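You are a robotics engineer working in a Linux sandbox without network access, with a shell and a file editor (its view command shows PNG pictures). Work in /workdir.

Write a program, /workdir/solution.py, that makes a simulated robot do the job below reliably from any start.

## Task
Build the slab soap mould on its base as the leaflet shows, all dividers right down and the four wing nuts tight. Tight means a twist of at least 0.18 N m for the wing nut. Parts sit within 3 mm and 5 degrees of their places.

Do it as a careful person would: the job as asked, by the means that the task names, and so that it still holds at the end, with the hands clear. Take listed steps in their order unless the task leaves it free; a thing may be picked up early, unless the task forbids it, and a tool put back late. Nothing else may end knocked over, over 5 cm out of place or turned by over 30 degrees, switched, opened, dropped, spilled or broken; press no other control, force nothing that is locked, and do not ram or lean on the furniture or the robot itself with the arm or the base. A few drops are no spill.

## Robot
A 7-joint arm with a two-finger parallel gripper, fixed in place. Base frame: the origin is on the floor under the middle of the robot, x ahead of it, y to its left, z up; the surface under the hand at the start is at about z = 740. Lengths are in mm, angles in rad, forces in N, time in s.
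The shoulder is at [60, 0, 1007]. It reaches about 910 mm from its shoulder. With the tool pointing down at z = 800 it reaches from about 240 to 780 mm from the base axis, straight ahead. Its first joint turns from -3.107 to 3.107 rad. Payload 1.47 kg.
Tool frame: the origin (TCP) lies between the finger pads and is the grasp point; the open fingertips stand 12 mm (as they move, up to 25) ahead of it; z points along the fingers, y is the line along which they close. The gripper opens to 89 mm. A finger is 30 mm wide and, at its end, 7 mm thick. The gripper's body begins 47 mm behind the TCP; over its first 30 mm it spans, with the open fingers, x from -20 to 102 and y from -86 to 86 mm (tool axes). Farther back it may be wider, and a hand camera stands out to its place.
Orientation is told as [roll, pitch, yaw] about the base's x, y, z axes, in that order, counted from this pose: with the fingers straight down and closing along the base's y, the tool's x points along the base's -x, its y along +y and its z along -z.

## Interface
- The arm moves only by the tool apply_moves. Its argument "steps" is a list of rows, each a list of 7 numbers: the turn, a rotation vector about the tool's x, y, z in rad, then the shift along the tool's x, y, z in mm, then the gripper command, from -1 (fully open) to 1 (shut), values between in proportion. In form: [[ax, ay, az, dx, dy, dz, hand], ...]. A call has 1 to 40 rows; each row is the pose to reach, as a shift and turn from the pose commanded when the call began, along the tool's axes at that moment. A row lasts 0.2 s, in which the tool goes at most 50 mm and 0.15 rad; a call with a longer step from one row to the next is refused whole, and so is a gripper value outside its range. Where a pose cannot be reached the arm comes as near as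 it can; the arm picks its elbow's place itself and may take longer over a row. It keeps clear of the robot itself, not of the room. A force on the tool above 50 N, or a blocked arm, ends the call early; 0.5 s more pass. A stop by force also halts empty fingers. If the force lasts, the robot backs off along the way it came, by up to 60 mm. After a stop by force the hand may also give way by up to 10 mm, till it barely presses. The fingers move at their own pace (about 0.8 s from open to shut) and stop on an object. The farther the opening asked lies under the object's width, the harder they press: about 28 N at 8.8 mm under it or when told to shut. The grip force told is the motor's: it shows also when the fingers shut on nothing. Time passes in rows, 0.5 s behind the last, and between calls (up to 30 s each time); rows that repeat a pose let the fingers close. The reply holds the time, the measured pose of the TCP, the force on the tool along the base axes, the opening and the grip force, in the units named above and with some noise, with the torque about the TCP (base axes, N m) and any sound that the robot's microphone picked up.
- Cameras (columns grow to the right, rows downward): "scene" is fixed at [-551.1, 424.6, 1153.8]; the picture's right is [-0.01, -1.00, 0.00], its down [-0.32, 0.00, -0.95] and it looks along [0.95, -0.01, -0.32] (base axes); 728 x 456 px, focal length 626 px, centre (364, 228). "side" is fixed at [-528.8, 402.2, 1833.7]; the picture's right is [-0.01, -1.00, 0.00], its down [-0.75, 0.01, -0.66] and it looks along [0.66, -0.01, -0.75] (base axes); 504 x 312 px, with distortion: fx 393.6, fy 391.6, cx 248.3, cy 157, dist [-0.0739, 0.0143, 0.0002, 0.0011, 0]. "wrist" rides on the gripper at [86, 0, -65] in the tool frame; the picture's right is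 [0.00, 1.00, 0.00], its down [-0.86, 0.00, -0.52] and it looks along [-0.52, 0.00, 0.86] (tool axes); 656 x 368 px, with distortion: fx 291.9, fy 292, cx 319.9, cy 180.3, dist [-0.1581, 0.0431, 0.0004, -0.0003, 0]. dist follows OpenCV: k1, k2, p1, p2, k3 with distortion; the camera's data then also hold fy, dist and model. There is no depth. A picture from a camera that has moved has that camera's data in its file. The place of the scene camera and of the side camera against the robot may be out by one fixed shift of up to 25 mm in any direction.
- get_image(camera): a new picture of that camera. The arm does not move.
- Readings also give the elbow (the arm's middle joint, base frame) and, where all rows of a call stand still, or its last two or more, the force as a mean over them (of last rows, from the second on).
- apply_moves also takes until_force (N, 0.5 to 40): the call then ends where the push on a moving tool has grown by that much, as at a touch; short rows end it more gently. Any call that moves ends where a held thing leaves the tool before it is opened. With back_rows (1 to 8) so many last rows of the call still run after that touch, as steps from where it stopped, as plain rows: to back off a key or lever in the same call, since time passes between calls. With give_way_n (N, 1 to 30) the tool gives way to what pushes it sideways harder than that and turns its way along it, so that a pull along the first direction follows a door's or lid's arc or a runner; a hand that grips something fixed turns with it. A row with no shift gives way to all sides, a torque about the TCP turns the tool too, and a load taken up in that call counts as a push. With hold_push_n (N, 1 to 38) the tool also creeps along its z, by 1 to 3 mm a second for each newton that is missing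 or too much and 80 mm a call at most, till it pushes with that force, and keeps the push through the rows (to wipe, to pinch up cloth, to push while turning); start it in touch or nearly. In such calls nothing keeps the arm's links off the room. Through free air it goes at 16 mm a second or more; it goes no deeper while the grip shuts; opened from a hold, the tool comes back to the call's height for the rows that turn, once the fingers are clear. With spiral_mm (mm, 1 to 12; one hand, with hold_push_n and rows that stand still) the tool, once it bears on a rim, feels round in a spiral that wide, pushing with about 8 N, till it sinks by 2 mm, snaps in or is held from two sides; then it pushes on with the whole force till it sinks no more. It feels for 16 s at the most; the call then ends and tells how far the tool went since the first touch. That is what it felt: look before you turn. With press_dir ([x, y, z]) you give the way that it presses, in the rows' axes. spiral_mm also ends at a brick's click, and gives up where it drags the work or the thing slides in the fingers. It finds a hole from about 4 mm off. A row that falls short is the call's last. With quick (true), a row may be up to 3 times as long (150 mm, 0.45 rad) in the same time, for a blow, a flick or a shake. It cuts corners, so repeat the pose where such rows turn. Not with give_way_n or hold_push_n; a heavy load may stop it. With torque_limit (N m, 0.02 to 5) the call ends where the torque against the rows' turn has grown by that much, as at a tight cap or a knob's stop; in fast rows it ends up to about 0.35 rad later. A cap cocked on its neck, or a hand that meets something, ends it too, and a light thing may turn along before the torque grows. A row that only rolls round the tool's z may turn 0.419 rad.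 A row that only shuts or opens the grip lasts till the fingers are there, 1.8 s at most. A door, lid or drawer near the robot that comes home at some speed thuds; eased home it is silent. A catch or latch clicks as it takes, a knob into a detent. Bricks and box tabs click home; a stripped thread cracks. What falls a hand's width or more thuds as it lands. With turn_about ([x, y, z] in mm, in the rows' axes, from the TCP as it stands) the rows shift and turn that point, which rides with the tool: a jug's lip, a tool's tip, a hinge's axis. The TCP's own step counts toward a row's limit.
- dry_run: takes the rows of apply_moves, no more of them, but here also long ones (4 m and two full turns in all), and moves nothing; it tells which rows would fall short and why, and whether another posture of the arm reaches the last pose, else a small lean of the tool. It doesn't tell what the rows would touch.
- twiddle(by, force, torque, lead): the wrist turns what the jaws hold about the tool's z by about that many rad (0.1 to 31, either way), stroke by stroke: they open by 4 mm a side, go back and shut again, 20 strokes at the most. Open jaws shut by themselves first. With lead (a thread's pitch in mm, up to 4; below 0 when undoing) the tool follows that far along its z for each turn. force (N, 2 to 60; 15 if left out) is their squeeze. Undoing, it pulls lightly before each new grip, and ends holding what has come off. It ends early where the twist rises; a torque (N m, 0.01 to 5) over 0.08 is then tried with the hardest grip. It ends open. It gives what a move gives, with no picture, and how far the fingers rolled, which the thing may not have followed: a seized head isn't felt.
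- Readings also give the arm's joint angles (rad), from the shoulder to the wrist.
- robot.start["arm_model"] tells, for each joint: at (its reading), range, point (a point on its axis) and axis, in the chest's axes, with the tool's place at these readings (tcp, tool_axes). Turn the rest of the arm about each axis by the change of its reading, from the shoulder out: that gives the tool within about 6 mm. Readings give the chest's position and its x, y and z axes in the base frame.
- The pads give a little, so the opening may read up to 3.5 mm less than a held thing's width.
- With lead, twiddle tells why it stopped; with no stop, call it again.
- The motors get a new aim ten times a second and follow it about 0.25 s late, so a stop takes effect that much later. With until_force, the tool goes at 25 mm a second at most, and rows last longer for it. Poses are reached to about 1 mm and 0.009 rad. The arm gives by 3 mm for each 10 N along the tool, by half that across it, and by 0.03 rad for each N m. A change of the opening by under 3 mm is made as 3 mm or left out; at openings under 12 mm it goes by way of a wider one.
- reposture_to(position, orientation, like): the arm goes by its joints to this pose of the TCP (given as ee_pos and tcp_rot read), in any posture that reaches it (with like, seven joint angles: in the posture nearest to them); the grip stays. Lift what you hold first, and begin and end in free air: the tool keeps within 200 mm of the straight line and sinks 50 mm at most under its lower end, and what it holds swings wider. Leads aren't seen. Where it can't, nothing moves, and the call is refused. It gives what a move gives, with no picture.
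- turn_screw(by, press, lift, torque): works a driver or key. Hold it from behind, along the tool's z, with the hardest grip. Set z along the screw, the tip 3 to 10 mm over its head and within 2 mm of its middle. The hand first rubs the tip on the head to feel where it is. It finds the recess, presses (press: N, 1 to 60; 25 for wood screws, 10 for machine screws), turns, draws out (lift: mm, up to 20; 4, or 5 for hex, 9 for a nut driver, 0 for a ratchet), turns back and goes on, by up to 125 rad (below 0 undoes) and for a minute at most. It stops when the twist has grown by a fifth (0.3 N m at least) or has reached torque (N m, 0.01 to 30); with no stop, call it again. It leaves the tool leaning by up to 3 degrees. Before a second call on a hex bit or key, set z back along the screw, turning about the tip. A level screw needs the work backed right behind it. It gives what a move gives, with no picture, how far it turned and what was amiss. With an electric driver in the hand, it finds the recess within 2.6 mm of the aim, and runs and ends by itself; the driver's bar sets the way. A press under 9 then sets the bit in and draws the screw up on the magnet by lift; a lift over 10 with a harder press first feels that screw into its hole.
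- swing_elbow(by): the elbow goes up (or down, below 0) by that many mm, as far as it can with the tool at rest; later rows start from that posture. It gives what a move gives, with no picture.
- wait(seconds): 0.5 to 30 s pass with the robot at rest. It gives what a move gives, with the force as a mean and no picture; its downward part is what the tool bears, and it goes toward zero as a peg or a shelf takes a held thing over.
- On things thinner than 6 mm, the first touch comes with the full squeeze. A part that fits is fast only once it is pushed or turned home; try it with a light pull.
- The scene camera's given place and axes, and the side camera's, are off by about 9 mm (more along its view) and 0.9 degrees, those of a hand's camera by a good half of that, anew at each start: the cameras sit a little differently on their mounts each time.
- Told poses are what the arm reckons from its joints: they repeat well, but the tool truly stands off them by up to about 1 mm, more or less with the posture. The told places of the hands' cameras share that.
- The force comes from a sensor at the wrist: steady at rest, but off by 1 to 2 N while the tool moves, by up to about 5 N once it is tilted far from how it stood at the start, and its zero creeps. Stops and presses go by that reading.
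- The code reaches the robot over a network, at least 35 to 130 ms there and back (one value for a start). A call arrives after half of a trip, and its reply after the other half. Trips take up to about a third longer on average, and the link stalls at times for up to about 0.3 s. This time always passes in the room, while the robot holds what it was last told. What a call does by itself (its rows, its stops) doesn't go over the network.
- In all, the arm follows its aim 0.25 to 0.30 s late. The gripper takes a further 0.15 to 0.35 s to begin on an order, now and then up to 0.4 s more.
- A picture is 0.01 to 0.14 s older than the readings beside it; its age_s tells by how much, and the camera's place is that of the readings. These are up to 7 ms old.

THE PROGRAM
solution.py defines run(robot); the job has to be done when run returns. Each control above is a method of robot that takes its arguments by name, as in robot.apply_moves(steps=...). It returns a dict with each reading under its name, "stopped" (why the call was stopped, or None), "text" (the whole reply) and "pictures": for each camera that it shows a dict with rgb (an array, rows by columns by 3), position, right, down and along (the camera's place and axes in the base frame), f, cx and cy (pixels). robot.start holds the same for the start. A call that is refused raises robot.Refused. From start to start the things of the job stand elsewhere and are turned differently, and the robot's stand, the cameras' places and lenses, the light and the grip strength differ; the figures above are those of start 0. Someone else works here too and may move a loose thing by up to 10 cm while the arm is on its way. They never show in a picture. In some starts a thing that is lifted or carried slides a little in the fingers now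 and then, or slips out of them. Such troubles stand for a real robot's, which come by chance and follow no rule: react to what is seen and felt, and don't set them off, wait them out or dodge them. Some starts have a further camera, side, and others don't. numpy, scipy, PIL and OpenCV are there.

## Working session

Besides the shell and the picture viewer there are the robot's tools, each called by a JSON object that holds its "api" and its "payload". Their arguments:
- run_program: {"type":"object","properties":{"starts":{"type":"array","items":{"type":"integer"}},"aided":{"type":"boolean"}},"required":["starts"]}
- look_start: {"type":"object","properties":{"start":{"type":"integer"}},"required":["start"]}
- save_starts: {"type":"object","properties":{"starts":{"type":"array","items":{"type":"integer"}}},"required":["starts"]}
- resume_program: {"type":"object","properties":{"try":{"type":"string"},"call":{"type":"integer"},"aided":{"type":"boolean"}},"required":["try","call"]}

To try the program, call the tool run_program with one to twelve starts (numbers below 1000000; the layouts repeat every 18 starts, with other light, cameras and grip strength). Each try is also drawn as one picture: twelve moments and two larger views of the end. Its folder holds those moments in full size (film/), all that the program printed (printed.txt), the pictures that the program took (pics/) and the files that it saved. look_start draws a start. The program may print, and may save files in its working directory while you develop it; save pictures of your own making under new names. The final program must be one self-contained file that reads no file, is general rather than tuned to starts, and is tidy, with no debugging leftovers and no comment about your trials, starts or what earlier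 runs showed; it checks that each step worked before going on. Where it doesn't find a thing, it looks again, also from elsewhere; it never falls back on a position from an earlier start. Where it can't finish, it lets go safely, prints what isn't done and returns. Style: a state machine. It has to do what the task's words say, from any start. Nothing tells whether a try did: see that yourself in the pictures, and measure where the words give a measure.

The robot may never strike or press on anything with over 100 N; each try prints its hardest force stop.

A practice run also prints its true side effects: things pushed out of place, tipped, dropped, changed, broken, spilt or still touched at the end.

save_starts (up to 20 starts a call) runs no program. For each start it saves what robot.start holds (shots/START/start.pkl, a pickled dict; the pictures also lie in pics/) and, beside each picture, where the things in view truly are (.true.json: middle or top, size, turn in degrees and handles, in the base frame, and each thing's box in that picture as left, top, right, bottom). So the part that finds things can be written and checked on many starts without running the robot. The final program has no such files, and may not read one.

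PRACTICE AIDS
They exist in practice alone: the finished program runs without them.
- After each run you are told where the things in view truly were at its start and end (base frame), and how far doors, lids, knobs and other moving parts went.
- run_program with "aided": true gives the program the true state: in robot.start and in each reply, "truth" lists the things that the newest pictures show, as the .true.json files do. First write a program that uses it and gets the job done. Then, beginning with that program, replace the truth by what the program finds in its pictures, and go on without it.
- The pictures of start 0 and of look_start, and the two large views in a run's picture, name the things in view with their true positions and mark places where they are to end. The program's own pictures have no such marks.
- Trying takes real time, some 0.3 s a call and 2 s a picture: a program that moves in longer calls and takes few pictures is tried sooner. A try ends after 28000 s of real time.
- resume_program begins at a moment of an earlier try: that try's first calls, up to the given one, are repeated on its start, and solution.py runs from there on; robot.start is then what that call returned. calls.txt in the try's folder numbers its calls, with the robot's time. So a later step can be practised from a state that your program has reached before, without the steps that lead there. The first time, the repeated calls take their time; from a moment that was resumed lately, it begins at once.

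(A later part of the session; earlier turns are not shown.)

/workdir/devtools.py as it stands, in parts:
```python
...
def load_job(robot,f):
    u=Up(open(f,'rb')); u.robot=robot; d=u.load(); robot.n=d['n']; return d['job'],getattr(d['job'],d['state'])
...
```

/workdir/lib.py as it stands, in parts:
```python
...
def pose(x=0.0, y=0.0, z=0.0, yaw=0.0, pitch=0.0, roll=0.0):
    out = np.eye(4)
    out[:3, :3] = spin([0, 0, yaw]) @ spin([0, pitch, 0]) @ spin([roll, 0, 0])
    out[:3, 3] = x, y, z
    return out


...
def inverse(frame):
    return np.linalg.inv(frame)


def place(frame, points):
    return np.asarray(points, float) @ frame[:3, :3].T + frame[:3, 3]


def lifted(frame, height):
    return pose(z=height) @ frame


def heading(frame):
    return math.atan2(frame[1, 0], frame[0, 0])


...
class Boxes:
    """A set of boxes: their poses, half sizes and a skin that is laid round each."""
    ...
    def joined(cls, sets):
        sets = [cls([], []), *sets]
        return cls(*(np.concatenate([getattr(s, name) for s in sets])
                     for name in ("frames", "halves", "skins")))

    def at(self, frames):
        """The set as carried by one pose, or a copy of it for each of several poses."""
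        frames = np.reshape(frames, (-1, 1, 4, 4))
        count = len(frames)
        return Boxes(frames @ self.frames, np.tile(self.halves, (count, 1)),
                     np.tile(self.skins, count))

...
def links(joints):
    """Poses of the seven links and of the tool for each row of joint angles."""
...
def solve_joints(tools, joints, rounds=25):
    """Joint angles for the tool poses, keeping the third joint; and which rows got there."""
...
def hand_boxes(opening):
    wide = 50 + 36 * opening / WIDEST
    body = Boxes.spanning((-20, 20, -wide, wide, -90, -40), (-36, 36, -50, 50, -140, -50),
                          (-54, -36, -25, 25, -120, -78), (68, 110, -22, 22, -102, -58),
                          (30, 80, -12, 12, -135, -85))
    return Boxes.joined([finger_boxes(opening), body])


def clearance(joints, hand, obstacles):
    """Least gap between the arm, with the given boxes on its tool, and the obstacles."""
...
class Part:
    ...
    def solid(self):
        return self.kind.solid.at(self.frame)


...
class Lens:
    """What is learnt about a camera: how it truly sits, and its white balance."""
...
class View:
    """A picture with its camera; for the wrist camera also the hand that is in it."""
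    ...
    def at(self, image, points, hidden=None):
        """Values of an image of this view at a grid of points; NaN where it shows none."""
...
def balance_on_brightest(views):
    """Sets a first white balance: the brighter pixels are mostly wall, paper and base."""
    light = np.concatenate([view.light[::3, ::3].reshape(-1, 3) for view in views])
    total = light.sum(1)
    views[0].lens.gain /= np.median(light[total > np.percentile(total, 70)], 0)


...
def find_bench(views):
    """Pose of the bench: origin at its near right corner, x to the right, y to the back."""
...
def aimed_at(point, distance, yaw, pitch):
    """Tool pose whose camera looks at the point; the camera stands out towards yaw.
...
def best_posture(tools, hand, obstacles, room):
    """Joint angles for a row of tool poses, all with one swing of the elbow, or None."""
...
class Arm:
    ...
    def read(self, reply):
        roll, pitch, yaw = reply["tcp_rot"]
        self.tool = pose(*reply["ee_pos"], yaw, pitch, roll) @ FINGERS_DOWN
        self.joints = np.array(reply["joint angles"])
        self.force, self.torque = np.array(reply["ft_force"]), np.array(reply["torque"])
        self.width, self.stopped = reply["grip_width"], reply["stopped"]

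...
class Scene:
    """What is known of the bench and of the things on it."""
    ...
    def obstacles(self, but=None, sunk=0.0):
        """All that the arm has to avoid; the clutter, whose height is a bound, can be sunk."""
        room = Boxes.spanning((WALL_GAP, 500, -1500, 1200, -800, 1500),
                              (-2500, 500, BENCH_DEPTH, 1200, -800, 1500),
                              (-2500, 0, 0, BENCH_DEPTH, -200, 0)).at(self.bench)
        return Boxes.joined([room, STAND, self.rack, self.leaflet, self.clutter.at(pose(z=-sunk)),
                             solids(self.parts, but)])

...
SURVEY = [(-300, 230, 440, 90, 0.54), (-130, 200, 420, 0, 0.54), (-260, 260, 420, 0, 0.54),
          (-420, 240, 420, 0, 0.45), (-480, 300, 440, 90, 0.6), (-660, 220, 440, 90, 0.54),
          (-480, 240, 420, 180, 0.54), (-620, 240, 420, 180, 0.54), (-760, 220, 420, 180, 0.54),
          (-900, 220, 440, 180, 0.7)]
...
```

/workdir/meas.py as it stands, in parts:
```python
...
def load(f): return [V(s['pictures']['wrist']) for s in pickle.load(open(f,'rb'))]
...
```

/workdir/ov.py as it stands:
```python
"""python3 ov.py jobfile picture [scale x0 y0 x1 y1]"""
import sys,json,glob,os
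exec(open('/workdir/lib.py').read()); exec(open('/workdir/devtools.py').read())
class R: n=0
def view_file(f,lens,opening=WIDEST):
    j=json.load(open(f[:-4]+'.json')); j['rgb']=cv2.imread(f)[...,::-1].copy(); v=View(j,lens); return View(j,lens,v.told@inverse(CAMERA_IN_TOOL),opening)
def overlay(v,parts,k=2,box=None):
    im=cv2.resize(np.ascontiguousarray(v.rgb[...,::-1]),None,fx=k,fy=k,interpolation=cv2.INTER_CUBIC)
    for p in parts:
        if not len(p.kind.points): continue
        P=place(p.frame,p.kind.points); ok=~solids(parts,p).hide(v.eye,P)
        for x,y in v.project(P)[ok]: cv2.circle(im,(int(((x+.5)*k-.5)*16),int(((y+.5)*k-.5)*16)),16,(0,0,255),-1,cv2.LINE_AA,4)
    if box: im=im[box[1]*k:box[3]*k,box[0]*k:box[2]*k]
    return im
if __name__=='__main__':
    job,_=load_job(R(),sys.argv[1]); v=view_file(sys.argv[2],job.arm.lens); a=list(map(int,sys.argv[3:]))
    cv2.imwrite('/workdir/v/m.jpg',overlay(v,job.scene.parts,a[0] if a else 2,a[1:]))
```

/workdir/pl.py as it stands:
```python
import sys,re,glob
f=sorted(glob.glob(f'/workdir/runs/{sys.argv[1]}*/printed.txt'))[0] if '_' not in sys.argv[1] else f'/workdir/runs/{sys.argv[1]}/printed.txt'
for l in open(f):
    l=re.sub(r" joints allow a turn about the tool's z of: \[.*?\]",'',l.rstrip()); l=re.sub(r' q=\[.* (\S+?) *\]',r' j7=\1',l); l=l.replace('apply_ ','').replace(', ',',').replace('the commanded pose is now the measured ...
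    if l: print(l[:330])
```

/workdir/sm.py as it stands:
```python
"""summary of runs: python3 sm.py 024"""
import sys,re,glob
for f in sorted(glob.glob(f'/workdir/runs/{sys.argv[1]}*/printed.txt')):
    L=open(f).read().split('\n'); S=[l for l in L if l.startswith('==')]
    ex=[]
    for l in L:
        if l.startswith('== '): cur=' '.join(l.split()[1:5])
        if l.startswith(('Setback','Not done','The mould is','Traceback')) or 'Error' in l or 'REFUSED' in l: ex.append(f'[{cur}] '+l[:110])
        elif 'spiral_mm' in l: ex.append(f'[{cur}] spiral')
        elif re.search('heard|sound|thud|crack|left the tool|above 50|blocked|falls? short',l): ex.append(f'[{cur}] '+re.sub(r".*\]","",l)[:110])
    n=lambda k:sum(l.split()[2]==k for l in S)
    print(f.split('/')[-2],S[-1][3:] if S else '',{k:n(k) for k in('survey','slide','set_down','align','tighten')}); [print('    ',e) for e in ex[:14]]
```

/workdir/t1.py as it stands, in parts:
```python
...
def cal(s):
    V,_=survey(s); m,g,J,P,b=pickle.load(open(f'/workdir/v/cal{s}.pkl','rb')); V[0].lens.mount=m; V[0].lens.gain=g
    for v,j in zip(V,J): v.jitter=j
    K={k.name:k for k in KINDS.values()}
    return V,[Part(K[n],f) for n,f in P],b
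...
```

{"api": "run_program", "payload": {"starts": [1,4,13], "aided": true}}

```text
start 1: the program ran to its end; ended at 9 s after 11 calls; force stops 0; side effects: none; picture: runs/024_start1/film.png
truly, at the start (base frame, mm): mould base middle [383.0, 386.0, 791.0], turned -45.0 degrees; side board middle [220.0, 528.0, 765.0], turned -137.0 degrees; end board middle [107.0, 577.0, 765.0], turned -130.0 degrees; clamp bar middle [222.0, 239.0, 747.0], turned 45.0 degrees; side board middle [139.0, 543.0, 765.0], turned -136.0 degrees; end board middle [92.0, 666.0, 765.0], turned -135.0 degrees; clamp bar middle [413.0, 150.0, 747.0], turned 44.0 degrees; long divider middle [614.0, 157.0, 779.0], turned 45.0 degrees; long divider middle [636.0, 134.0, 779.0], turned 45.0 degrees; cross divider middle [523.0, 247.0, 779.0], turned 45.0 degrees; cross divider middle [546.0, 225.0, 779.0], turned 45.0 degrees; cross divider middle [569.0, 202.0, 779.0], turned 45.0 degrees; cross divider middle [591.0, 180.0, 779.0], turned 45.0 degrees; wing nut middle [445.0, 30.0, 748.0], turned -23.0 degrees; wing nut middle [473.0, -14.0, 750.0], turned 30.0 degrees; wing nut middle [532.0, 18.0, 750.0], turned 37.0 degrees
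truly, at the end (base frame, mm): mould base middle [383.0, 386.0, 791.0], turned -45.0 degrees; side board middle [220.0, 528.0, 765.0], turned -137.0 degrees; end board middle [107.0, 577.0, 765.0], turned -130.0 degrees; clamp bar middle [222.0, 239.0, 747.0], turned 45.0 degrees; side board middle [139.0, 543.0, 765.0], turned -136.0 degrees; end board middle [92.0, 666.0, 765.0], turned -135.0 degrees; clamp bar middle [413.0, 150.0, 747.0], turned 44.0 degrees; long divider middle [614.0, 157.0, 779.0], turned 45.0 degrees; long divider middle [636.0, 134.0, 779.0], turned 45.0 degrees; cross divider middle [523.0, 247.0, 779.0], turned 45.0 degrees; cross divider middle [546.0, 225.0, 779.0], turned 45.0 degrees; cross divider middle [569.0, 202.0, 779.0], turned 45.0 degrees; cross divider middle [591.0, 180.0, 779.0], turned 45.0 degrees; wing nut middle [445.0, 30.0, 748.0], turned -23.0 degrees; wing nut middle [473.0, -14.0, 750.0], turned 30.0 degrees; wing nut middle [532.0, 18.0, 750.0], turned 37.0 degrees
: [0.873, 0.0]
== 4 orient  t=5 real=2
#6 apply_ n=1  t=6 (0.2) p=[235.5, 175.6, 1059.4] r=[0.004, 0.0, -0.002] F=[-0.1, 0.0, -0.3] M=[-0.01, -0.04, -0.01] w=88.8 0.2 q=[-1.12 -1.63  0.56  2.28  0.81  2.32  2.6 ] joints allow a turn about the tool's z of: [0.873, 0.0]
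Setback in orient: no clear way for the arm
== 6 recover  t=6 real=3
TRUTH [('mould base', [383.0, 386.0, 791.0], -45.0, 0), ('side board', [220.0, 528.0, 765.0], -137.0, 0), ('end board', [107.0, 577.0, 765.0], -130.0, 0), ('clamp bar', [222.0, 239.0, 747.0], 45.0, 0), ('side board', [139.0, 543.0, 765.0], -136.0, 0), ('end board', [92.0, 666.0, 765.0], -135.0, 0), ('clamp bar', [413.0, 150.0, 747.0], 44.0, 0), ('long divider', [614.0, 157.0, 779.0], 45.0, 0), ('long divider', [636.0, 134.0, 779.0], 45.0, 0), ('cross divider', [523.0, 247.0, 779.0], 45.0, 0), ('cross divider', [546.0, 225.0, 779.0], 45.0, 0), ('cross divider', [569.0, 202.0, 779.0], 45.0, 0), ('cross divider', [591.0, 180.0, 779.0], 45.0, 0), ('wing nut', [445.0, 30.0, 748.0], -23.0, 90), ('wing nut', [473.0, -14.0, 750.0], 30.0, 0), ('wing nut', [532.0, 18.0, 750.0], 37.0, 0)]
#8 apply_ n=2  t=8 (0.2) p=[235.5, 175.6, 1059.4] r=[0.004, 0.0, -0.002] F=[-0.1, 0.0, -0.3] M=[0.0, -0.03, -0.01] w=88.8 0.0 q=[-1.12 -1.63  0.56  2.28  0.81  2.32  2.6 ] joints allow a turn about the tool's z of: [0.873, 0.0]
== 8 orient  t=8 real=4
#10 apply_ n=1  t=9 (0.2) p=[235.6, 175.5, 1060.6] r=[0.004, 0.0, -0.002] F=[-0.1, 0.0, -0.3] M=[-0.01, -0.01, -0.01] w=88.8 0.0 q=[-1.12 -1.62  0.56  2.28  0.81  2.32  2.6 ] joints allow a turn about the tool's z of: [0.873, 0.0]
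Setback in orient: no clear way for the arm
== 10 recover  t=9 real=5
TRUTH [('mould base', [383.0, 386.0, 791.0], -45.0, 0), ('side board', [220.0, 528.0, 765.0], -137.0, 0), ('end board', [107.0, 577.0, 765.0], -130.0, 0), ('clamp bar', [222.0, 239.0, 747.0], 45.0, 0), ('side board', [139.0, 543.0, 765.0], -136.0, 0), ('end board', [92.0, 666.0, 765.0], -135.0, 0), ('clamp bar', [413.0, 150.0, 747.0], 44.0, 0), ('long divider', [614.0, 157.0, 779.0], 45.0, 0), ('long divider', [636.0, 134.0, 779.0], 45.0, 0), ('cross divider', [523.0, 247.0, 779.0], 45.0, 0), ('cross divider', [546.0, 225.0, 779.0], 45.0, 0), ('cross divider', [569.0, 202.0, 779.0], 45.0, 0), ('cross divider', [591.0, 180.0, 779.0], 45.0, 0), ('wing nut', [445.0, 30.0, 748.0], -23.0, 90), ('wing nut', [473.0, -14.0, 750.0], 30.0, 0), ('wing nut', [532.0, 18.0, 750.0], 37.0, 0)]

start 4: the program ran to its end; ended at 9 s after 11 calls; force stops 0; side effects: none; picture: runs/024_start4/film.png
truly, at the start (base frame, mm): mould base middle [413.0, 459.0, 791.0], turned -45.0 degrees; side board middle [281.0, 594.0, 765.0], turned -135.0 degrees; end board middle [142.0, 628.0, 765.0], turned -136.0 degrees; clamp bar middle [284.0, 366.0, 747.0], turned 42.0 degrees; side board middle [231.0, 629.0, 765.0], turned -131.0 degrees; end board middle [175.0, 731.0, 765.0], turned -127.0 degrees; clamp bar middle [449.0, 202.0, 747.0], turned 45.0 degrees; long divider middle [723.0, 296.0, 779.0], turned 53.0 degrees; long divider middle [749.0, 276.0, 779.0], turned 53.0 degrees; cross divider middle [621.0, 373.0, 779.0], turned 53.0 degrees; cross divider middle [647.0, 354.0, 779.0], turned 53.0 degrees; cross divider middle [672.0, 334.0, 779.0], turned 53.0 degrees; cross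 divider middle [698.0, 315.0, 779.0], turned 53.0 degrees; wing nut middle [603.0, 171.0, 750.0], turned 60.0 degrees; wing nut middle [598.0, 38.0, 750.0], turned 48.0 degrees; wing nut middle [613.0, 100.0, 750.0], turned 47.0 degrees
truly, at the end (base frame, mm): mould base middle [413.0, 459.0, 791.0], turned -45.0 degrees; side board middle [281.0, 594.0, 765.0], turned -135.0 degrees; end board middle [142.0, 628.0, 765.0], turned -136.0 degrees; clamp bar middle [284.0, 366.0, 747.0], turned 42.0 degrees; side board middle [231.0, 629.0, 765.0], turned -131.0 degrees; end board middle [175.0, 731.0, 765.0], turned -127.0 degrees; clamp bar middle [449.0, 202.0, 747.0], turned 45.0 degrees; long divider middle [723.0, 296.0, 779.0], turned 53.0 degrees; long divider middle [749.0, 276.0, 779.0], turned 53.0 degrees; cross divider middle [621.0, 373.0, 779.0], turned 53.0 degrees; cross divider middle [647.0, 354.0, 779.0], turned 53.0 degrees; cross divider middle [672.0, 334.0, 779.0], turned 53.0 degrees; cross divider middle [698.0, 315.0, 779.0], turned 53.0 degrees; wing nut middle [603.0, 171.0, 750.0], turned 60.0 degrees; wing nut middle [598.0, 38.0, 750.0], turned 48.0 degrees; wing nut middle [613.0, 100.0, 750.0], turned 47.0 degrees
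t the tool's z of: [0.698, 0.0]
== 4 orient  t=5 real=2
#6 apply_ n=1  t=6 (0.2) p=[265.9, 206.0, 1060.4] r=[0.0, 0.002, 0.002] F=[0.1, 0.2, 0.0] M=[-0.03, 0.01, 0.0] w=88.8 0.0 q=[ 1.99  1.59 -2.51  2.19  0.92  2.3   2.69] joints allow a turn about the tool's z of: [0.698, 0.0]
Setback in orient: no clear way for the arm
== 6 recover  t=6 real=3
TRUTH [('mould base', [413.0, 459.0, 791.0], -45.0, 0), ('side board', [281.0, 594.0, 765.0], -135.0, 0), ('end board', [142.0, 628.0, 765.0], -136.0, 0), ('clamp bar', [284.0, 366.0, 747.0], 42.0, 0), ('side board', [231.0, 629.0, 765.0], -131.0, 0), ('end board', [175.0, 731.0, 765.0], -127.0, 0), ('clamp bar', [449.0, 202.0, 747.0], 45.0, 0), ('long divider', [723.0, 296.0, 779.0], 53.0, 0), ('long divider', [749.0, 276.0, 779.0], 53.0, 0), ('cross divider', [621.0, 373.0, 779.0], 53.0, 0), ('cross divider', [647.0, 354.0, 779.0], 53.0, 0), ('cross divider', [672.0, 334.0, 779.0], 53.0, 0), ('cross divider', [698.0, 315.0, 779.0], 53.0, 0), ('wing nut', [603.0, 171.0, 750.0], 60.0, 0), ('wing nut', [598.0, 38.0, 750.0], 48.0, 0), ('wing nut', [613.0, 100.0, 750.0], 47.0, 0)]
#8 apply_ n=2  t=7 (0.2) p=[265.9, 206.0, 1060.4] r=[0.0, 0.002, 0.002] F=[0.2, 0.1, 0.1] M=[-0.02, 0.02, 0.0] w=88.8 0.1 q=[ 1.99  1.59 -2.51  2.19  0.92  2.3   2.69] joints allow a turn about the tool's z of: [0.698, 0.0]
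== 8 orient  t=7 real=4
#10 apply_ n=1  t=9 (0.2) p=[265.9, 206.1, 1060.4] r=[0.0, 0.002, 0.002] F=[0.0, 0.2, 0.0] M=[-0.03, 0.0, 0.0] w=88.8 0.0 q=[ 1.99  1.59 -2.51  2.19  0.92  2.3   2.69] joints allow a turn about the tool's z of: [0.698, 0.0]
Setback in orient: no clear way for the arm
== 10 recover  t=9 real=5
TRUTH [('mould base', [413.0, 459.0, 791.0], -45.0, 0), ('side board', [281.0, 594.0, 765.0], -135.0, 0), ('end board', [142.0, 628.0, 765.0], -136.0, 0), ('clamp bar', [284.0, 366.0, 747.0], 42.0, 0), ('side board', [231.0, 629.0, 765.0], -131.0, 0), ('end board', [175.0, 731.0, 765.0], -127.0, 0), ('clamp bar', [449.0, 202.0, 747.0], 45.0, 0), ('long divider', [723.0, 296.0, 779.0], 53.0, 0), ('long divider', [749.0, 276.0, 779.0], 53.0, 0), ('cross divider', [621.0, 373.0, 779.0], 53.0, 0), ('cross divider', [647.0, 354.0, 779.0], 53.0, 0), ('cross divider', [672.0, 334.0, 779.0], 53.0, 0), ('cross divider', [698.0, 315.0, 779.0], 53.0, 0), ('wing nut', [603.0, 171.0, 750.0], 60.0, 0), ('wing nut', [598.0, 38.0, 750.0], 48.0, 0), ('wing nut', [613.0, 100.0, 750.0], 47.0, 0)]

start 13: the program ran to its end; ended at 508 s after 278 calls; force stops 0; side effects: none; picture: runs/024_start13/film.png
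truly, at the start (base frame, mm): mould base middle [396.0, 560.0, 791.0], turned -48.0 degrees; side board middle [195.0, 642.0, 765.0], turned -134.0 degrees; end board middle [89.0, 705.0, 765.0], turned -136.0 degrees; clamp bar middle [213.0, 466.0, 747.0], turned 47.0 degrees; side board middle [180.0, 733.0, 765.0], turned -134.0 degrees; end board middle [104.0, 818.0, 765.0], turned -131.0 degrees; clamp bar middle [379.0, 267.0, 747.0], turned 49.0 degrees; long divider middle [692.0, 326.0, 779.0], turned 36.0 degrees; long divider middle [711.0, 300.0, 779.0], turned 36.0 degrees; cross divider middle [617.0, 430.0, 779.0], turned 36.0 degrees; cross divider middle [636.0, 404.0, 779.0], turned 36.0 degrees; cross divider middle [655.0, 378.0, 779.0], turned 36.0 degrees; cross divider middle [673.0, 352.0, 779.0], turned 36.0 degrees; wing nut middle [483.0, 290.0, 750.0], turned 6.0 degrees; wing nut middle [580.0, 178.0, 748.0], turned 178.0 degrees; wing nut middle [512.0, 187.0, 750.0], turned 38.0 degrees
truly, at the end (base frame, mm): mould base middle [371.0, 537.0, 791.0], turned -49.0 degrees; side board middle [438.0, 597.0, 787.0], turned 131.0 degrees; end board middle [447.0, 453.0, 787.0], turned 41.0 degrees; clamp bar middle [213.0, 466.0, 747.0], turned 47.0 degrees; side board middle [303.0, 478.0, 787.0], turned -49.0 degrees; end board middle [295.0, 624.0, 787.0], turned -138.0 degrees; clamp bar middle [379.0, 267.0, 747.0], turned 49.0 degrees; long divider middle [692.0, 326.0, 779.0], turned 36.0 degrees; long divider middle [708.0, 299.0, 779.0], turned 36.0 degrees; cross divider middle [617.0, 430.0, 779.0], turned 36.0 degrees; cross divider middle [636.0, 404.0, 779.0], turned 36.0 degrees; cross divider middle [654.0,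 378.0, 779.0], turned 36.0 degrees; cross divider middle [673.0, 352.0, 779.0], turned 36.0 degrees; wing nut middle [483.0, 290.0, 750.0], turned 6.0 degrees; wing nut middle [580.0, 178.0, 748.0], turned 178.0 degrees; wing nut middle [512.0, 187.0, 750.0], turned 38.0 degrees
=[0.0, 0.452, 2.346] F=[1.4, -0.2, 0.1] M=[0.04, 0.2, -0.06] w=88.8 0.0 q=[ 1.3   0.54  0.01  1.06 -0.4   1.77  2.07] 
#258 repost n=0  t=460 (0.4) p=[301.9, 545.2, 1067.1] r=[-0.043, 0.418, 3.121] F=[0.6, -0.1, -0.3] M=[0.04, 0.06, 0.0] w=88.8 0.0 q=[ 1.3   0.27 -0.    1.5  -0.41  1.25  1.41] 
#259 repost n=0  t=462 (0.4) p=[267.5, 549.0, 1076.2] r=[0.0, 0.602, -2.361] F=[0.6, 0.6, -0.1] M=[-0.06, 0.07, 0.0] w=88.8 0.1 q=[ 1.22 -0.    0.06  1.95 -0.44  0.7   0.76] 
#262 repost n=0  t=465 (0.5) p=[100.6, 635.8, 1079.4] r=[0.0, 0.541, -2.365] F=[0.3, 0.3, 0.1] M=[-0.05, 0.03, -0.01] w=88.8 0.0 q=[ 1.65  0.26 -0.03  1.55 -0.47  1.01  1.04] 
#265 repost n=0  t=469 (0.7) p=[216.2, 570.9, 1043.1] r=[0.005, 0.192, -1.611] F=[-0.4, 0.7, -0.3] M=[-0.09, -0.05, -0.02] w=88.8 0.1 q=[ 1.25  0.24  0.04  1.58  0.03  1.14 -0.25] 
#266 repost n=0  t=471 (0.5) p=[295.1, 521.7, 1059.0] r=[0.004, 0.541, -0.79] F=[-0.5, 1.5, -0.5] M=[-0.2, -0.02, 0.07] w=88.8 0.1 q=[ 0.87  0.21  0.09  1.62  0.54  1.25 -1.55] 
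#269 repost n=0  t=474 (0.4) p=[197.7, 621.2, 1059.4] r=[0.003, 0.54, -0.791] F=[-0.3, 1.4, -0.3] M=[-0.18, 0.0, 0.08] w=88.8 0.2 q=[ 1.17  0.36  0.03  1.44  0.52  1.16 -1.32] 
#272 repost n=0  t=477 (0.3) p=[85.5, 707.2, 1059.4] r=[0.002, 0.538, -0.791] F=[-0.8, 1.6, -0.4] M=[-0.2, -0.07, 0.06] w=88.8 0.2 q=[ 1.35  0.58  0.09  1.13  0.41  1.13 -1.05] 
#275 repost n=0  t=479 (0.3) p=[24.6, 768.6, 1068.4] r=[0.003, 0.7, -0.789] F=[-0.3, 1.9, -0.1] M=[-0.23, 0.01, 0.13] w=88.8 0.0 q=[ 1.47  0.78  0.04  0.86  0.55  1.08 -1.02] 
== 277 choose long divider t=480 real=278
Setback in choose: there is no way to bring a long divider to its place
== 277 recover  t=480 real=282
TRUTH [('mould base', [371.0, 537.0, 791.0], -49.0, 0), ('side board', [438.0, 597.0, 787.0], 131.0, 0), ('end board', [447.0, 453.0, 787.0], 41.0, 0), ('clamp bar', [213.0, 466.0, 747.0], 47.0, 0), ('side board', [303.0, 478.0, 787.0], -49.0, 0), ('end board', [295.0, 624.0, 787.0], -138.0, 0), ('clamp bar', [379.0, 267.0, 747.0], 49.0, 0), ('long divider', [692.0, 326.0, 779.0], 36.0, 0), ('long divider', [708.0, 299.0, 779.0], 36.0, 0), ('cross divider', [617.0, 430.0, 779.0], 36.0, 0), ('cross divider', [636.0, 404.0, 779.0], 36.0, 0), ('cross divider', [654.0, 378.0, 779.0], 36.0, 0), ('cross divider', [673.0, 352.0, 779.0], 36.0, 0), ('wing nut', [483.0, 290.0, 750.0], 6.0, 0), ('wing nut', [580.0, 178.0, 748.0], 178.0, 90), ('wing nut', [512.0, 187.0, 750.0], 38.0, 0)]
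```

```bash
cd /workdir; python3 sm.py 024
```

```text
024_start1 10 recover  t=9 real=5 {'survey': 0, 'slide': 0, 'set_down': 0, 'align': 0, 'tighten': 0}
     [0 orient t=0 real=0] Setback in orient: no clear way for the arm
     [4 orient t=5 real=2] Setback in orient: no clear way for the arm
     [8 orient t=8 real=4] Setback in orient: no clear way for the arm
024_start13 277 recover  t=480 real=282 {'survey': 3, 'slide': 1, 'set_down': 3, 'align': 6, 'tighten': 0}
     [50 carry side board] Setback in carry: no clear way for the arm
     [196 align long divider] Setback in align: the long divider has shifted too far in the fingers
     [234 align long divider] Setback in align: the long divider has shifted too far in the fingers
     [277 choose long divider] Setback in choose: there is no way to bring a long divider to its place
024_start4 10 recover  t=9 real=5 {'survey': 0, 'slide': 0, 'set_down': 0, 'align': 0, 'tighten': 0}
     [0 orient t=0 real=0] Setback in orient: no clear way for the arm
     [4 orient t=5 real=2] Setback in orient: no clear way for the arm
     [8 orient t=7 real=4] Setback in orient: no clear way for the arm
```

```bash
cd /workdir; python3 - <<'E'
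p='devtools.py'; s=open(p).read()
s+='''
import contextlib,traceback
@contextlib.contextmanager
def logged():
    with open('log.txt','w',buffering=1) as f, contextlib.redirect_stdout(f):
        try: yield
        except Exception: traceback.print_exc(file=f)
'''
open(p,'w').write(s)
E
sed -i 's/printed.txt/log.txt/g' sm.py pl.py; for d in runs/024*; do cp $d/printed.txt $d/log.txt; done
cat > q10.py <<'E'
from t7 import *
for s in range(18):
    st=pickle.load(open(f'shots/{s}/start.pkl','rb')); q=np.array(st['joint angles'])
    v=[View(st['pictures']['scene'],Lens())]; balance_on_brightest(v); e=find_bench(v)
    b=cal(s)[2] if s!=4 else e
    I=inverse(b); ch=links(q)[0]
    print(s,q.round(2),'tcp',place(I,st['ee_pos']).round(),'elbow',place(I,ch[3,:3,3]).round(),'est',place(I,e[:3,3])[:2].round(),round(np.degrees(heading(I@e)),1),'clear',clearance(q,hand_boxes(88),Scene(b).obstacles()).round())
E
python3 q10.py; python3 pl.py 024_start13 | sed -n '/== 43 /,/== 53 /p;/== 18[0-9] /,/== 20[0-9] /p' | cut -c1-200 | head -60
```

```text
0 [ 1.67 -0.69 -1.1   2.15 -0.62  1.38 -2.33] tcp [-148.  112.  260.] elbow [-182. -313.  508.] est [ 83. -10.] 0.0 clear [68.]
1 [-1.66 -0.89  1.09  2.09  0.76  1.57  2.37] tcp [-73.   6. 278.] elbow [-491.  -49.  471.] est [-57. -14.] 0.0 clear [16.]
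2 [ 1.34 -0.25  0.02  2.    0.01  1.39 -1.78] tcp [-662.   96.  332.] elbow [-431. -263.  564.] est [96. 18.] 1.0 clear [80.]
3 [ 1.44 -0.38  0.01  2.27  0.    1.25 -1.69] tcp [-619.   42.  278.] elbow [-356. -292.  558.] est [ 13. -30.] -0.5 clear [80.]
4 [ 1.47  1.09 -2.1   2.03  0.9   1.77  2.38] tcp [-55. -26. 293.] elbow [-455.  -97.  426.] est [0. 0.] 0.0 clear [-3.]
5 [-1.76 -0.75  1.05  2.01  0.64  1.57  2.29] tcp [-268.  213.  314.] elbow [-552.  -98.  498.] est [-18. -46.] 0.0 clear [34.]
6 [ 0.63  0.04  0.08  1.91 -0.    1.2  -2.43] tcp [-354.  142.  257.] elbow [-387. -280.  558.] est [-15. -26.] 0.0 clear [40.]
7 [ 1.44 -0.05  0.    1.96  0.    1.22 -1.7 ] tcp [-573.   70.  272.] elbow [-314. -267.  562.] est [-21. -18.] 0.0 clear [74.]
8 [ 1.45 -0.1   0.02  1.89  0.    1.35 -1.67] tcp [-579.    4.  319.] elbow [-308. -326.  564.] est [ 13. -40.] 0.0 clear [78.]
9 [-1.08 -0.58  0.67  2.33  0.36  1.3   2.55] tcp [-92. -68. 266.] elbow [-504. -175.  534.] est [133.  18.] 1.0 clear [23.]
10 [ 1.52 -0.74 -1.06  2.15 -0.63  1.44 -2.46] tcp [-336.  167.  271.] elbow [-103. -190.  501.] est [9. 0.] 0.0 clear [29.]
11 [ 0.94 -0.7  -0.67  2.21 -0.41  1.52 -2.72] tcp [-102.  -66.  324.] elbow [-283. -448.  517.] est [-24. -13.] -0.5 clear [45.]
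12 [ 0.8  -0.23 -0.15  2.   -0.04  1.37 -2.48] tcp [-329.   64.  326.] elbow [-384. -359.  564.] est [-25.  -4.] 0.0 clear [80.]
13 [ 1.23 -0.67 -0.68  2.2  -0.4   1.5  -2.45] tcp [-126.  -47.  323.] elbow [-196. -465.  522.] est [-23.   8.] 0.0 clear [69.]
14 [ 0.44  0.02  0.09  1.92 -0.    1.2  -2.61] tcp [-220.  169.  260.] elbow [-325. -241.  559.] est [-57. -20.] 0.0 clear [26.]
15 [ 1.04 -0.26 -0.01  2.15 -0.    1.25 -2.11] tcp [-487.  144.  283.] elbow [-384. -268.  564.] est [73. 20.] 0.5 clear [55.]
16 [ 1.46  0.01  0.    1.69  0.    1.44 -1.68] tcp [-593.   30.  347.] elbow [-325. -301.  560.] est [-70.  -2.] 0.0 clear [69.]
17 [ 1.3  -0.3  -0.01  2.16 -0.    1.28 -1.86] tcp [-528.   46.  292.] elbow [-323. -329.  562.] est [-57. -30.] 0.0 clear [80.]
== 180 release end board t=320 real=178
#181 n=2  t=322 (0.7) p=[252.1,585.8,819.1] r=[-0.002,0.349,-2.416] F=[0.3,0.4,0.0] M=[-0.05,0.03,-0.02] w=23.1 0.0 j7=0.85
#182 n=5  t=323 (0.3) p=[252.5,584.5,880.6] r=[0.002,0.342,-2.414] F=[0.1,0.0,-0.6] M=[0.02,-0.01,0.01] w=23.1 0.0 j7=0.79
   fit end boardx1 0.95 [-0.11 -0.74 -0.00 | 0 -0 -3]
== 184 choose end board t=324 real=179
== 184 approach long divider t=324 real=179
#185 n=2  t=326 (0.3) p=[252.6,584.6,880.2] r=[0.002,0.342,-2.405] F=[0.2,0.3,-0.6] M=[-0.03,0.01,0.0] w=15.1 0.1 j7=0.78
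#186 repost n=0  t=327 (0.2) p=[251.9,584.4,930.3] r=[0.002,0.342,-2.405] F=[0.2,0.2,-0.5] M=[0.0,0.01,-0.01] w=15.1 0.0 j7=0.75
#187 repost n=0  t=328 (0.3) p=[509.4,497.4,907.9] r=[0.047,0.231,-2.466] F=[0.1,-0.3,0.1] M=[0.04,0.0,-0.01] w=15.1 0.1 j7=0.24
#188 repost n=0  t=330 (0.5) p=[706.4,297.0,874.8] r=[-0.002,0.171,-2.517] F=[0.3,-0.3,-0.4] M=[0.02,0.03,0.01] w=15.1 0.1 j7=-0.23
   fit long dividerx1 0.86 [1.51 -0.98 0.00 | 0 0 0]
== 190 grasp long divider t=331 real=182
#191 n=2  t=332 (0.3) p=[707.7,297.5,847.7] r=[0.0,0.171,-2.517] F=[0.2,0.1,0.1] M=[-0.03,0.02,0.0] w=15.1 0.1 j7=-0.23
#192 n=8 {'until_force': 5} t=334 (0.6) p=[708.0,297.7,809.5] r=[0.0,0.171,-2.517] F=[0.5,0.3,0.0] M=[-0.05,0.08,0.0] w=15.1 0.0 j7=-0.23
#193 n=2  t=336 (0.7) p=[707.9,297.7,809.5] r=[0.0,0.171,-2.517] F=[0.4,0.3,-0.1] M=[-0.05,0.07,0.0] w=4.0 21.6 j7=-0.23
#194 n=6  t=338 (0.9) p=[708.0,297.8,875.4] r=[0.0,0.171,-2.517] F=[0.1,0.4,-0.8] M=[-0.06,-0.01,-0.01] w=4.0 21.7 j7=-0.23
== 194 carry long divider t=338 real=184
#195 repost n=0  t=342 (2.0) p=[389.2,339.2,1120.5] r=[-0.002,0.003,1.902] F=[0.3,0.2,-0.7] M=[-0.03,0.06,-0.01] w=4.0 21.8 j7=2.04
#196 repost n=0  t=343 (0.6) p=[347.7,523.8,896.0] r=[0.003,0.171,2.293] F=[0.5,0.1,-0.6] M=[-0.02,0.09,-0.01] w=4.0 21.9 j7=2.05
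== 196 align long divider t=343 real=187
   fit long dividerx1 0.62 [-1.35 0.31 -1.38 | -4 9 -3]
   fit long dividerx1 0.62 [-2.12 0.40 -3.78 | -5 21 -2]
Setback in align: the long divider has shifted too far in the fingers
== 198 recover long divider t=344 real=188
TRUTH [('mould base',[371.0,537.0,791.0],-49.0,0),('side board',[438.0,597.0,787.0],131.0,0),('end board',[447.0,453.0,787.0],41.0,0),('clamp bar',[213.0,466.0,747.0],47.0,0),('side board',[303.0,478.
== 199 carry long divider t=344 real=189
#200 repost n=0  t=349 (2.1) p=[390.4,339.3,1120.0] r=[0.002,0.003,-2.122] F=[0.2,0.7,-0.4] M=[-0.09,0.04,0.01] w=4.0 21.6 j7=-0.22
#201 repost n=0  t=352 (1.2) p=[705.5,298.8,875.7] r=[0.0,0.169,-2.515] F=[0.3,0.2,-0.6] M=[-0.02,0.05,-0.01] w=4.0 21.7 j7=-0.22
== 201 set_down long divider t=352 real=193
```

```bash
cd /workdir; grep -n "^#4[5-9]\|^#5[0-3]\|^== 4[0-9]\|^== 5[0-3]" runs/024_start13/log.txt | cut -c1-220; ls runs/024_start13/*.pkl | head -5; cat > q11.py <<'E'
import sys; sys.argv=['']
exec(open('ov.py').read().split("if __name__")[0])
for s,q in ((1,[-1.12,-1.63,0.56,2.28,0.81,2.32,2.6]),(4,[1.99,1.59,-2.51,2.19,0.92,2.3,2.69])):
    st=pickle.load(open(f'shots/{s}/start.pkl','rb')); v=[View(st['pictures']['scene'],Lens())]; balance_on_brightest(v); b=find_bench(v)@pose(-140); sc=Scene(b); ob=sc.obstacles(); h=hand_boxes(88)
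    x,y,d,be,p=SURVEY[0]; g=best_posture(aimed_at(place(b,[x,y,0]),d,heading(b)+np.radians(be),p),h,ob,12)[0]
    print(g,clearance(np.linspace(q,g,12),h,ob).round())
    print(place(inverse(b),links(np.linspace(q,g,12))[:,7,:3,3]).round().tolist())
f=sorted(glob.glob('runs/024_start13/job*_carry.pkl'))[0]; job,_=load_job(R(),f); T=job.transfer; sc=job.scene
h=Boxes.joined([hand_boxes(22),T.part.kind.solid.at(inverse(T.hold))]); ob=sc.obstacles(T.part); q=job.arm.joints
print(q,T.over_goal,clearance(np.linspace(q,T.over_goal,14),h,ob).round(1))
for k in (q,T.over_goal):
    t=links(k)[0,7]; print([ (solve_joints(lifted(t,r)[None],[k])[1][0],clearance(solve_joints(lifted(t,r)[None],[k])[0],h,ob)[0].round(1)) for r in (0,10,25,50,80,120)])
E
python3 q11.py
```

```text
23:== 42 choose  t=46 real=51
24:== 42 approach side board t=46 real=53
28:== 46 grasp side board t=81 real=58
29:#47 apply_ n=2  t=82 (0.2) p=[215.6, 663.6, 824.6] r=[-0.002, 0.002, -2.346] F=[0.2, 0.3, 0.3] M=[-0.05, 0.04, 0.01] w=32.8 0.1 q=[ 1.34  0.9   0.    1.11 -0.    1.13  0.55] joints allow a turn about the tool's z of: 
30:#48 apply_ n=8 {'until_force': 5} t=85 (0.4) p=[215.9, 663.6, 786.6] r=[-0.002, 0.002, -2.346] F=[0.3, 0.2, -0.1] M=[-0.02, 0.07, 0.01] w=32.8 0.0 q=[ 1.34  0.95  0.    1.14 -0.    1.05  0.55] joints allow a turn abou
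31:#49 apply_ n=2  t=86 (0.5) p=[216.0, 663.4, 786.5] r=[-0.002, 0.002, -2.346] F=[0.5, -0.1, -0.1] M=[-0.04, 0.07, 0.0] w=22.1 24.0 q=[ 1.34  0.95  0.    1.14 -0.    1.05  0.55] joints allow a turn about the tool's z of
32:#50 apply_ n=6  t=88 (0.6) p=[215.9, 663.3, 851.8] r=[-0.002, 0.002, -2.346] F=[0.5, 0.5, -2.1] M=[-0.06, 0.05, -0.01] w=22.1 23.6 q=[ 1.33  0.87  0.01  1.08 -0.01  1.18  0.55] joints allow a turn about the tool's z o
33:== 50 carry side board t=88 real=60
35:== 50 recover side board t=88 real=62
37:== 51 carry side board t=88 real=63
38:#52 repost n=0  t=91 (0.3) p=[216.0, 663.4, 852.1] r=[-0.002, 0.002, -2.346] F=[0.5, 0.6, -2.0] M=[-0.06, 0.05, 0.0] w=22.1 24.1 q=[ 1.33  0.87  0.01  1.08 -0.01  1.18  0.55] 
39:== 52 set_down side board t=91 real=64
40:#53 apply_ n=12 {'until_force': 4} t=94 (1.0) p=[216.0, 663.9, 793.8] r=[-0.002, 0.004, -2.346] F=[0.4, 0.2, -1.7] M=[0.0, 0.05, 0.01] w=22.1 24.2 q=[ 1.33  0.94  0.01  1.13 -0.01  1.07  0.55] joints allow a turn abou
runs/024_start13/job0042_choose.pkl
runs/024_start13/job0050_carry.pkl
runs/024_start13/job0051_carry.pkl
runs/024_start13/job0051_recover.pkl
runs/024_start13/job0093_choose.pkl
[ 1.1  -0.54  0.    2.42 -0.23  0.76  0.44] [  1. -41. -76. -72. -64. -26.  19.  54.  72.  80.  80.  73.]
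[[-195.0, 22.0, 319.0], [-197.0, 3.0, 346.0], [-190.0, -11.0, 369.0], [-176.0, -17.0, 386.0], [-160.0, -13.0, 397.0], [-146.0, 1.0, 403.0], [-137.0, 26.0, 404.0], [-139.0, 60.0, 399.0], [-155.0, 98.0, 390.0], [-187.0, 137.0, 377.0], [-236.0, 170.0, 360.0], [-300.0, 191.0, 340.0]]
[ 1.03 -0.24  0.    2.17 -0.2   0.69  0.36] [  8.  26.  -8. -51. -66. -54. -69. -91. -82. -25.  23.  73.]
[[-194.0, -26.0, 321.0], [-122.0, -36.0, 282.0], [-73.0, -54.0, 237.0], [-44.0, -72.0, 190.0], [-32.0, -79.0, 146.0], [-35.0, -71.0, 107.0], [-52.0, -43.0, 80.0], [-82.0, 3.0, 72.0], [-123.0, 62.0, 91.0], [-173.0, 124.0, 143.0], [-232.0, 172.0, 229.0], [-300.0, 191.0, 340.0]]
[ 1.33  0.87  0.01  1.08 -0.01  1.18  0.55] [ 1.42  0.44 -0.35  1.65  0.16  1.08 -1.27] [ 32.7  21.3  12.6  -2.9 -17.4  -5.5   4.8  12.5   0.6 -22.4 -43.3 -61.9 -49.9 -37.5]
[(np.True_, np.float64(32.7)), (np.True_, np.float64(33.0)), (np.True_, np.float64(37.9)), (np.True_, np.float64(45.3)), (np.True_, np.float64(60.4)), (np.True_, np.float64(80.0))]
[(np.True_, np.float64(-37.5)), (np.True_, np.float64(-42.2)), (np.True_, np.float64(-49.2)), (np.True_, np.float64(-61.0)), (np.True_, np.float64(-35.5)), (np.True_, np.float64(-0.2))]
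```

```bash
cd /workdir; ls; wc -l src/*
```

```text
__pycache__
build.py
dev.py
devtools.py
lib.py
m1.py
m2.py
m3.py
m4.py
m5.py
m6.py
meas.py
mont.py
ov.py
pics
pl.py
plan.py
q1.py
q10.py
q11.py
q2.py
q3.py
q4.py
q5.py
q6.py
q7.py
q8.py
q9.py
reach.py
runs
sheet.py
shots
showp.py
sm.py
solution.py
src
src_v1
start0
t1.py
t2.py
t3.py
t4.py
t5.py
t6.py
t7.py
t8.py
t9.py
tv.py
v
x1.npy
x_a.py
x_b.py
x_survey.py
   23 src/00_head.py
  115 src/10_geometry.py
  103 src/20_kinematics.py
  113 src/30_parts.py
  215 src/40_camera.py
  235 src/50_finding.py
  102 src/55_nuts.py
  161 src/60_arm.py
  111 src/70_scene.py
  209 src/75_grasps.py
  399 src/80_job.py
 1786 total
```

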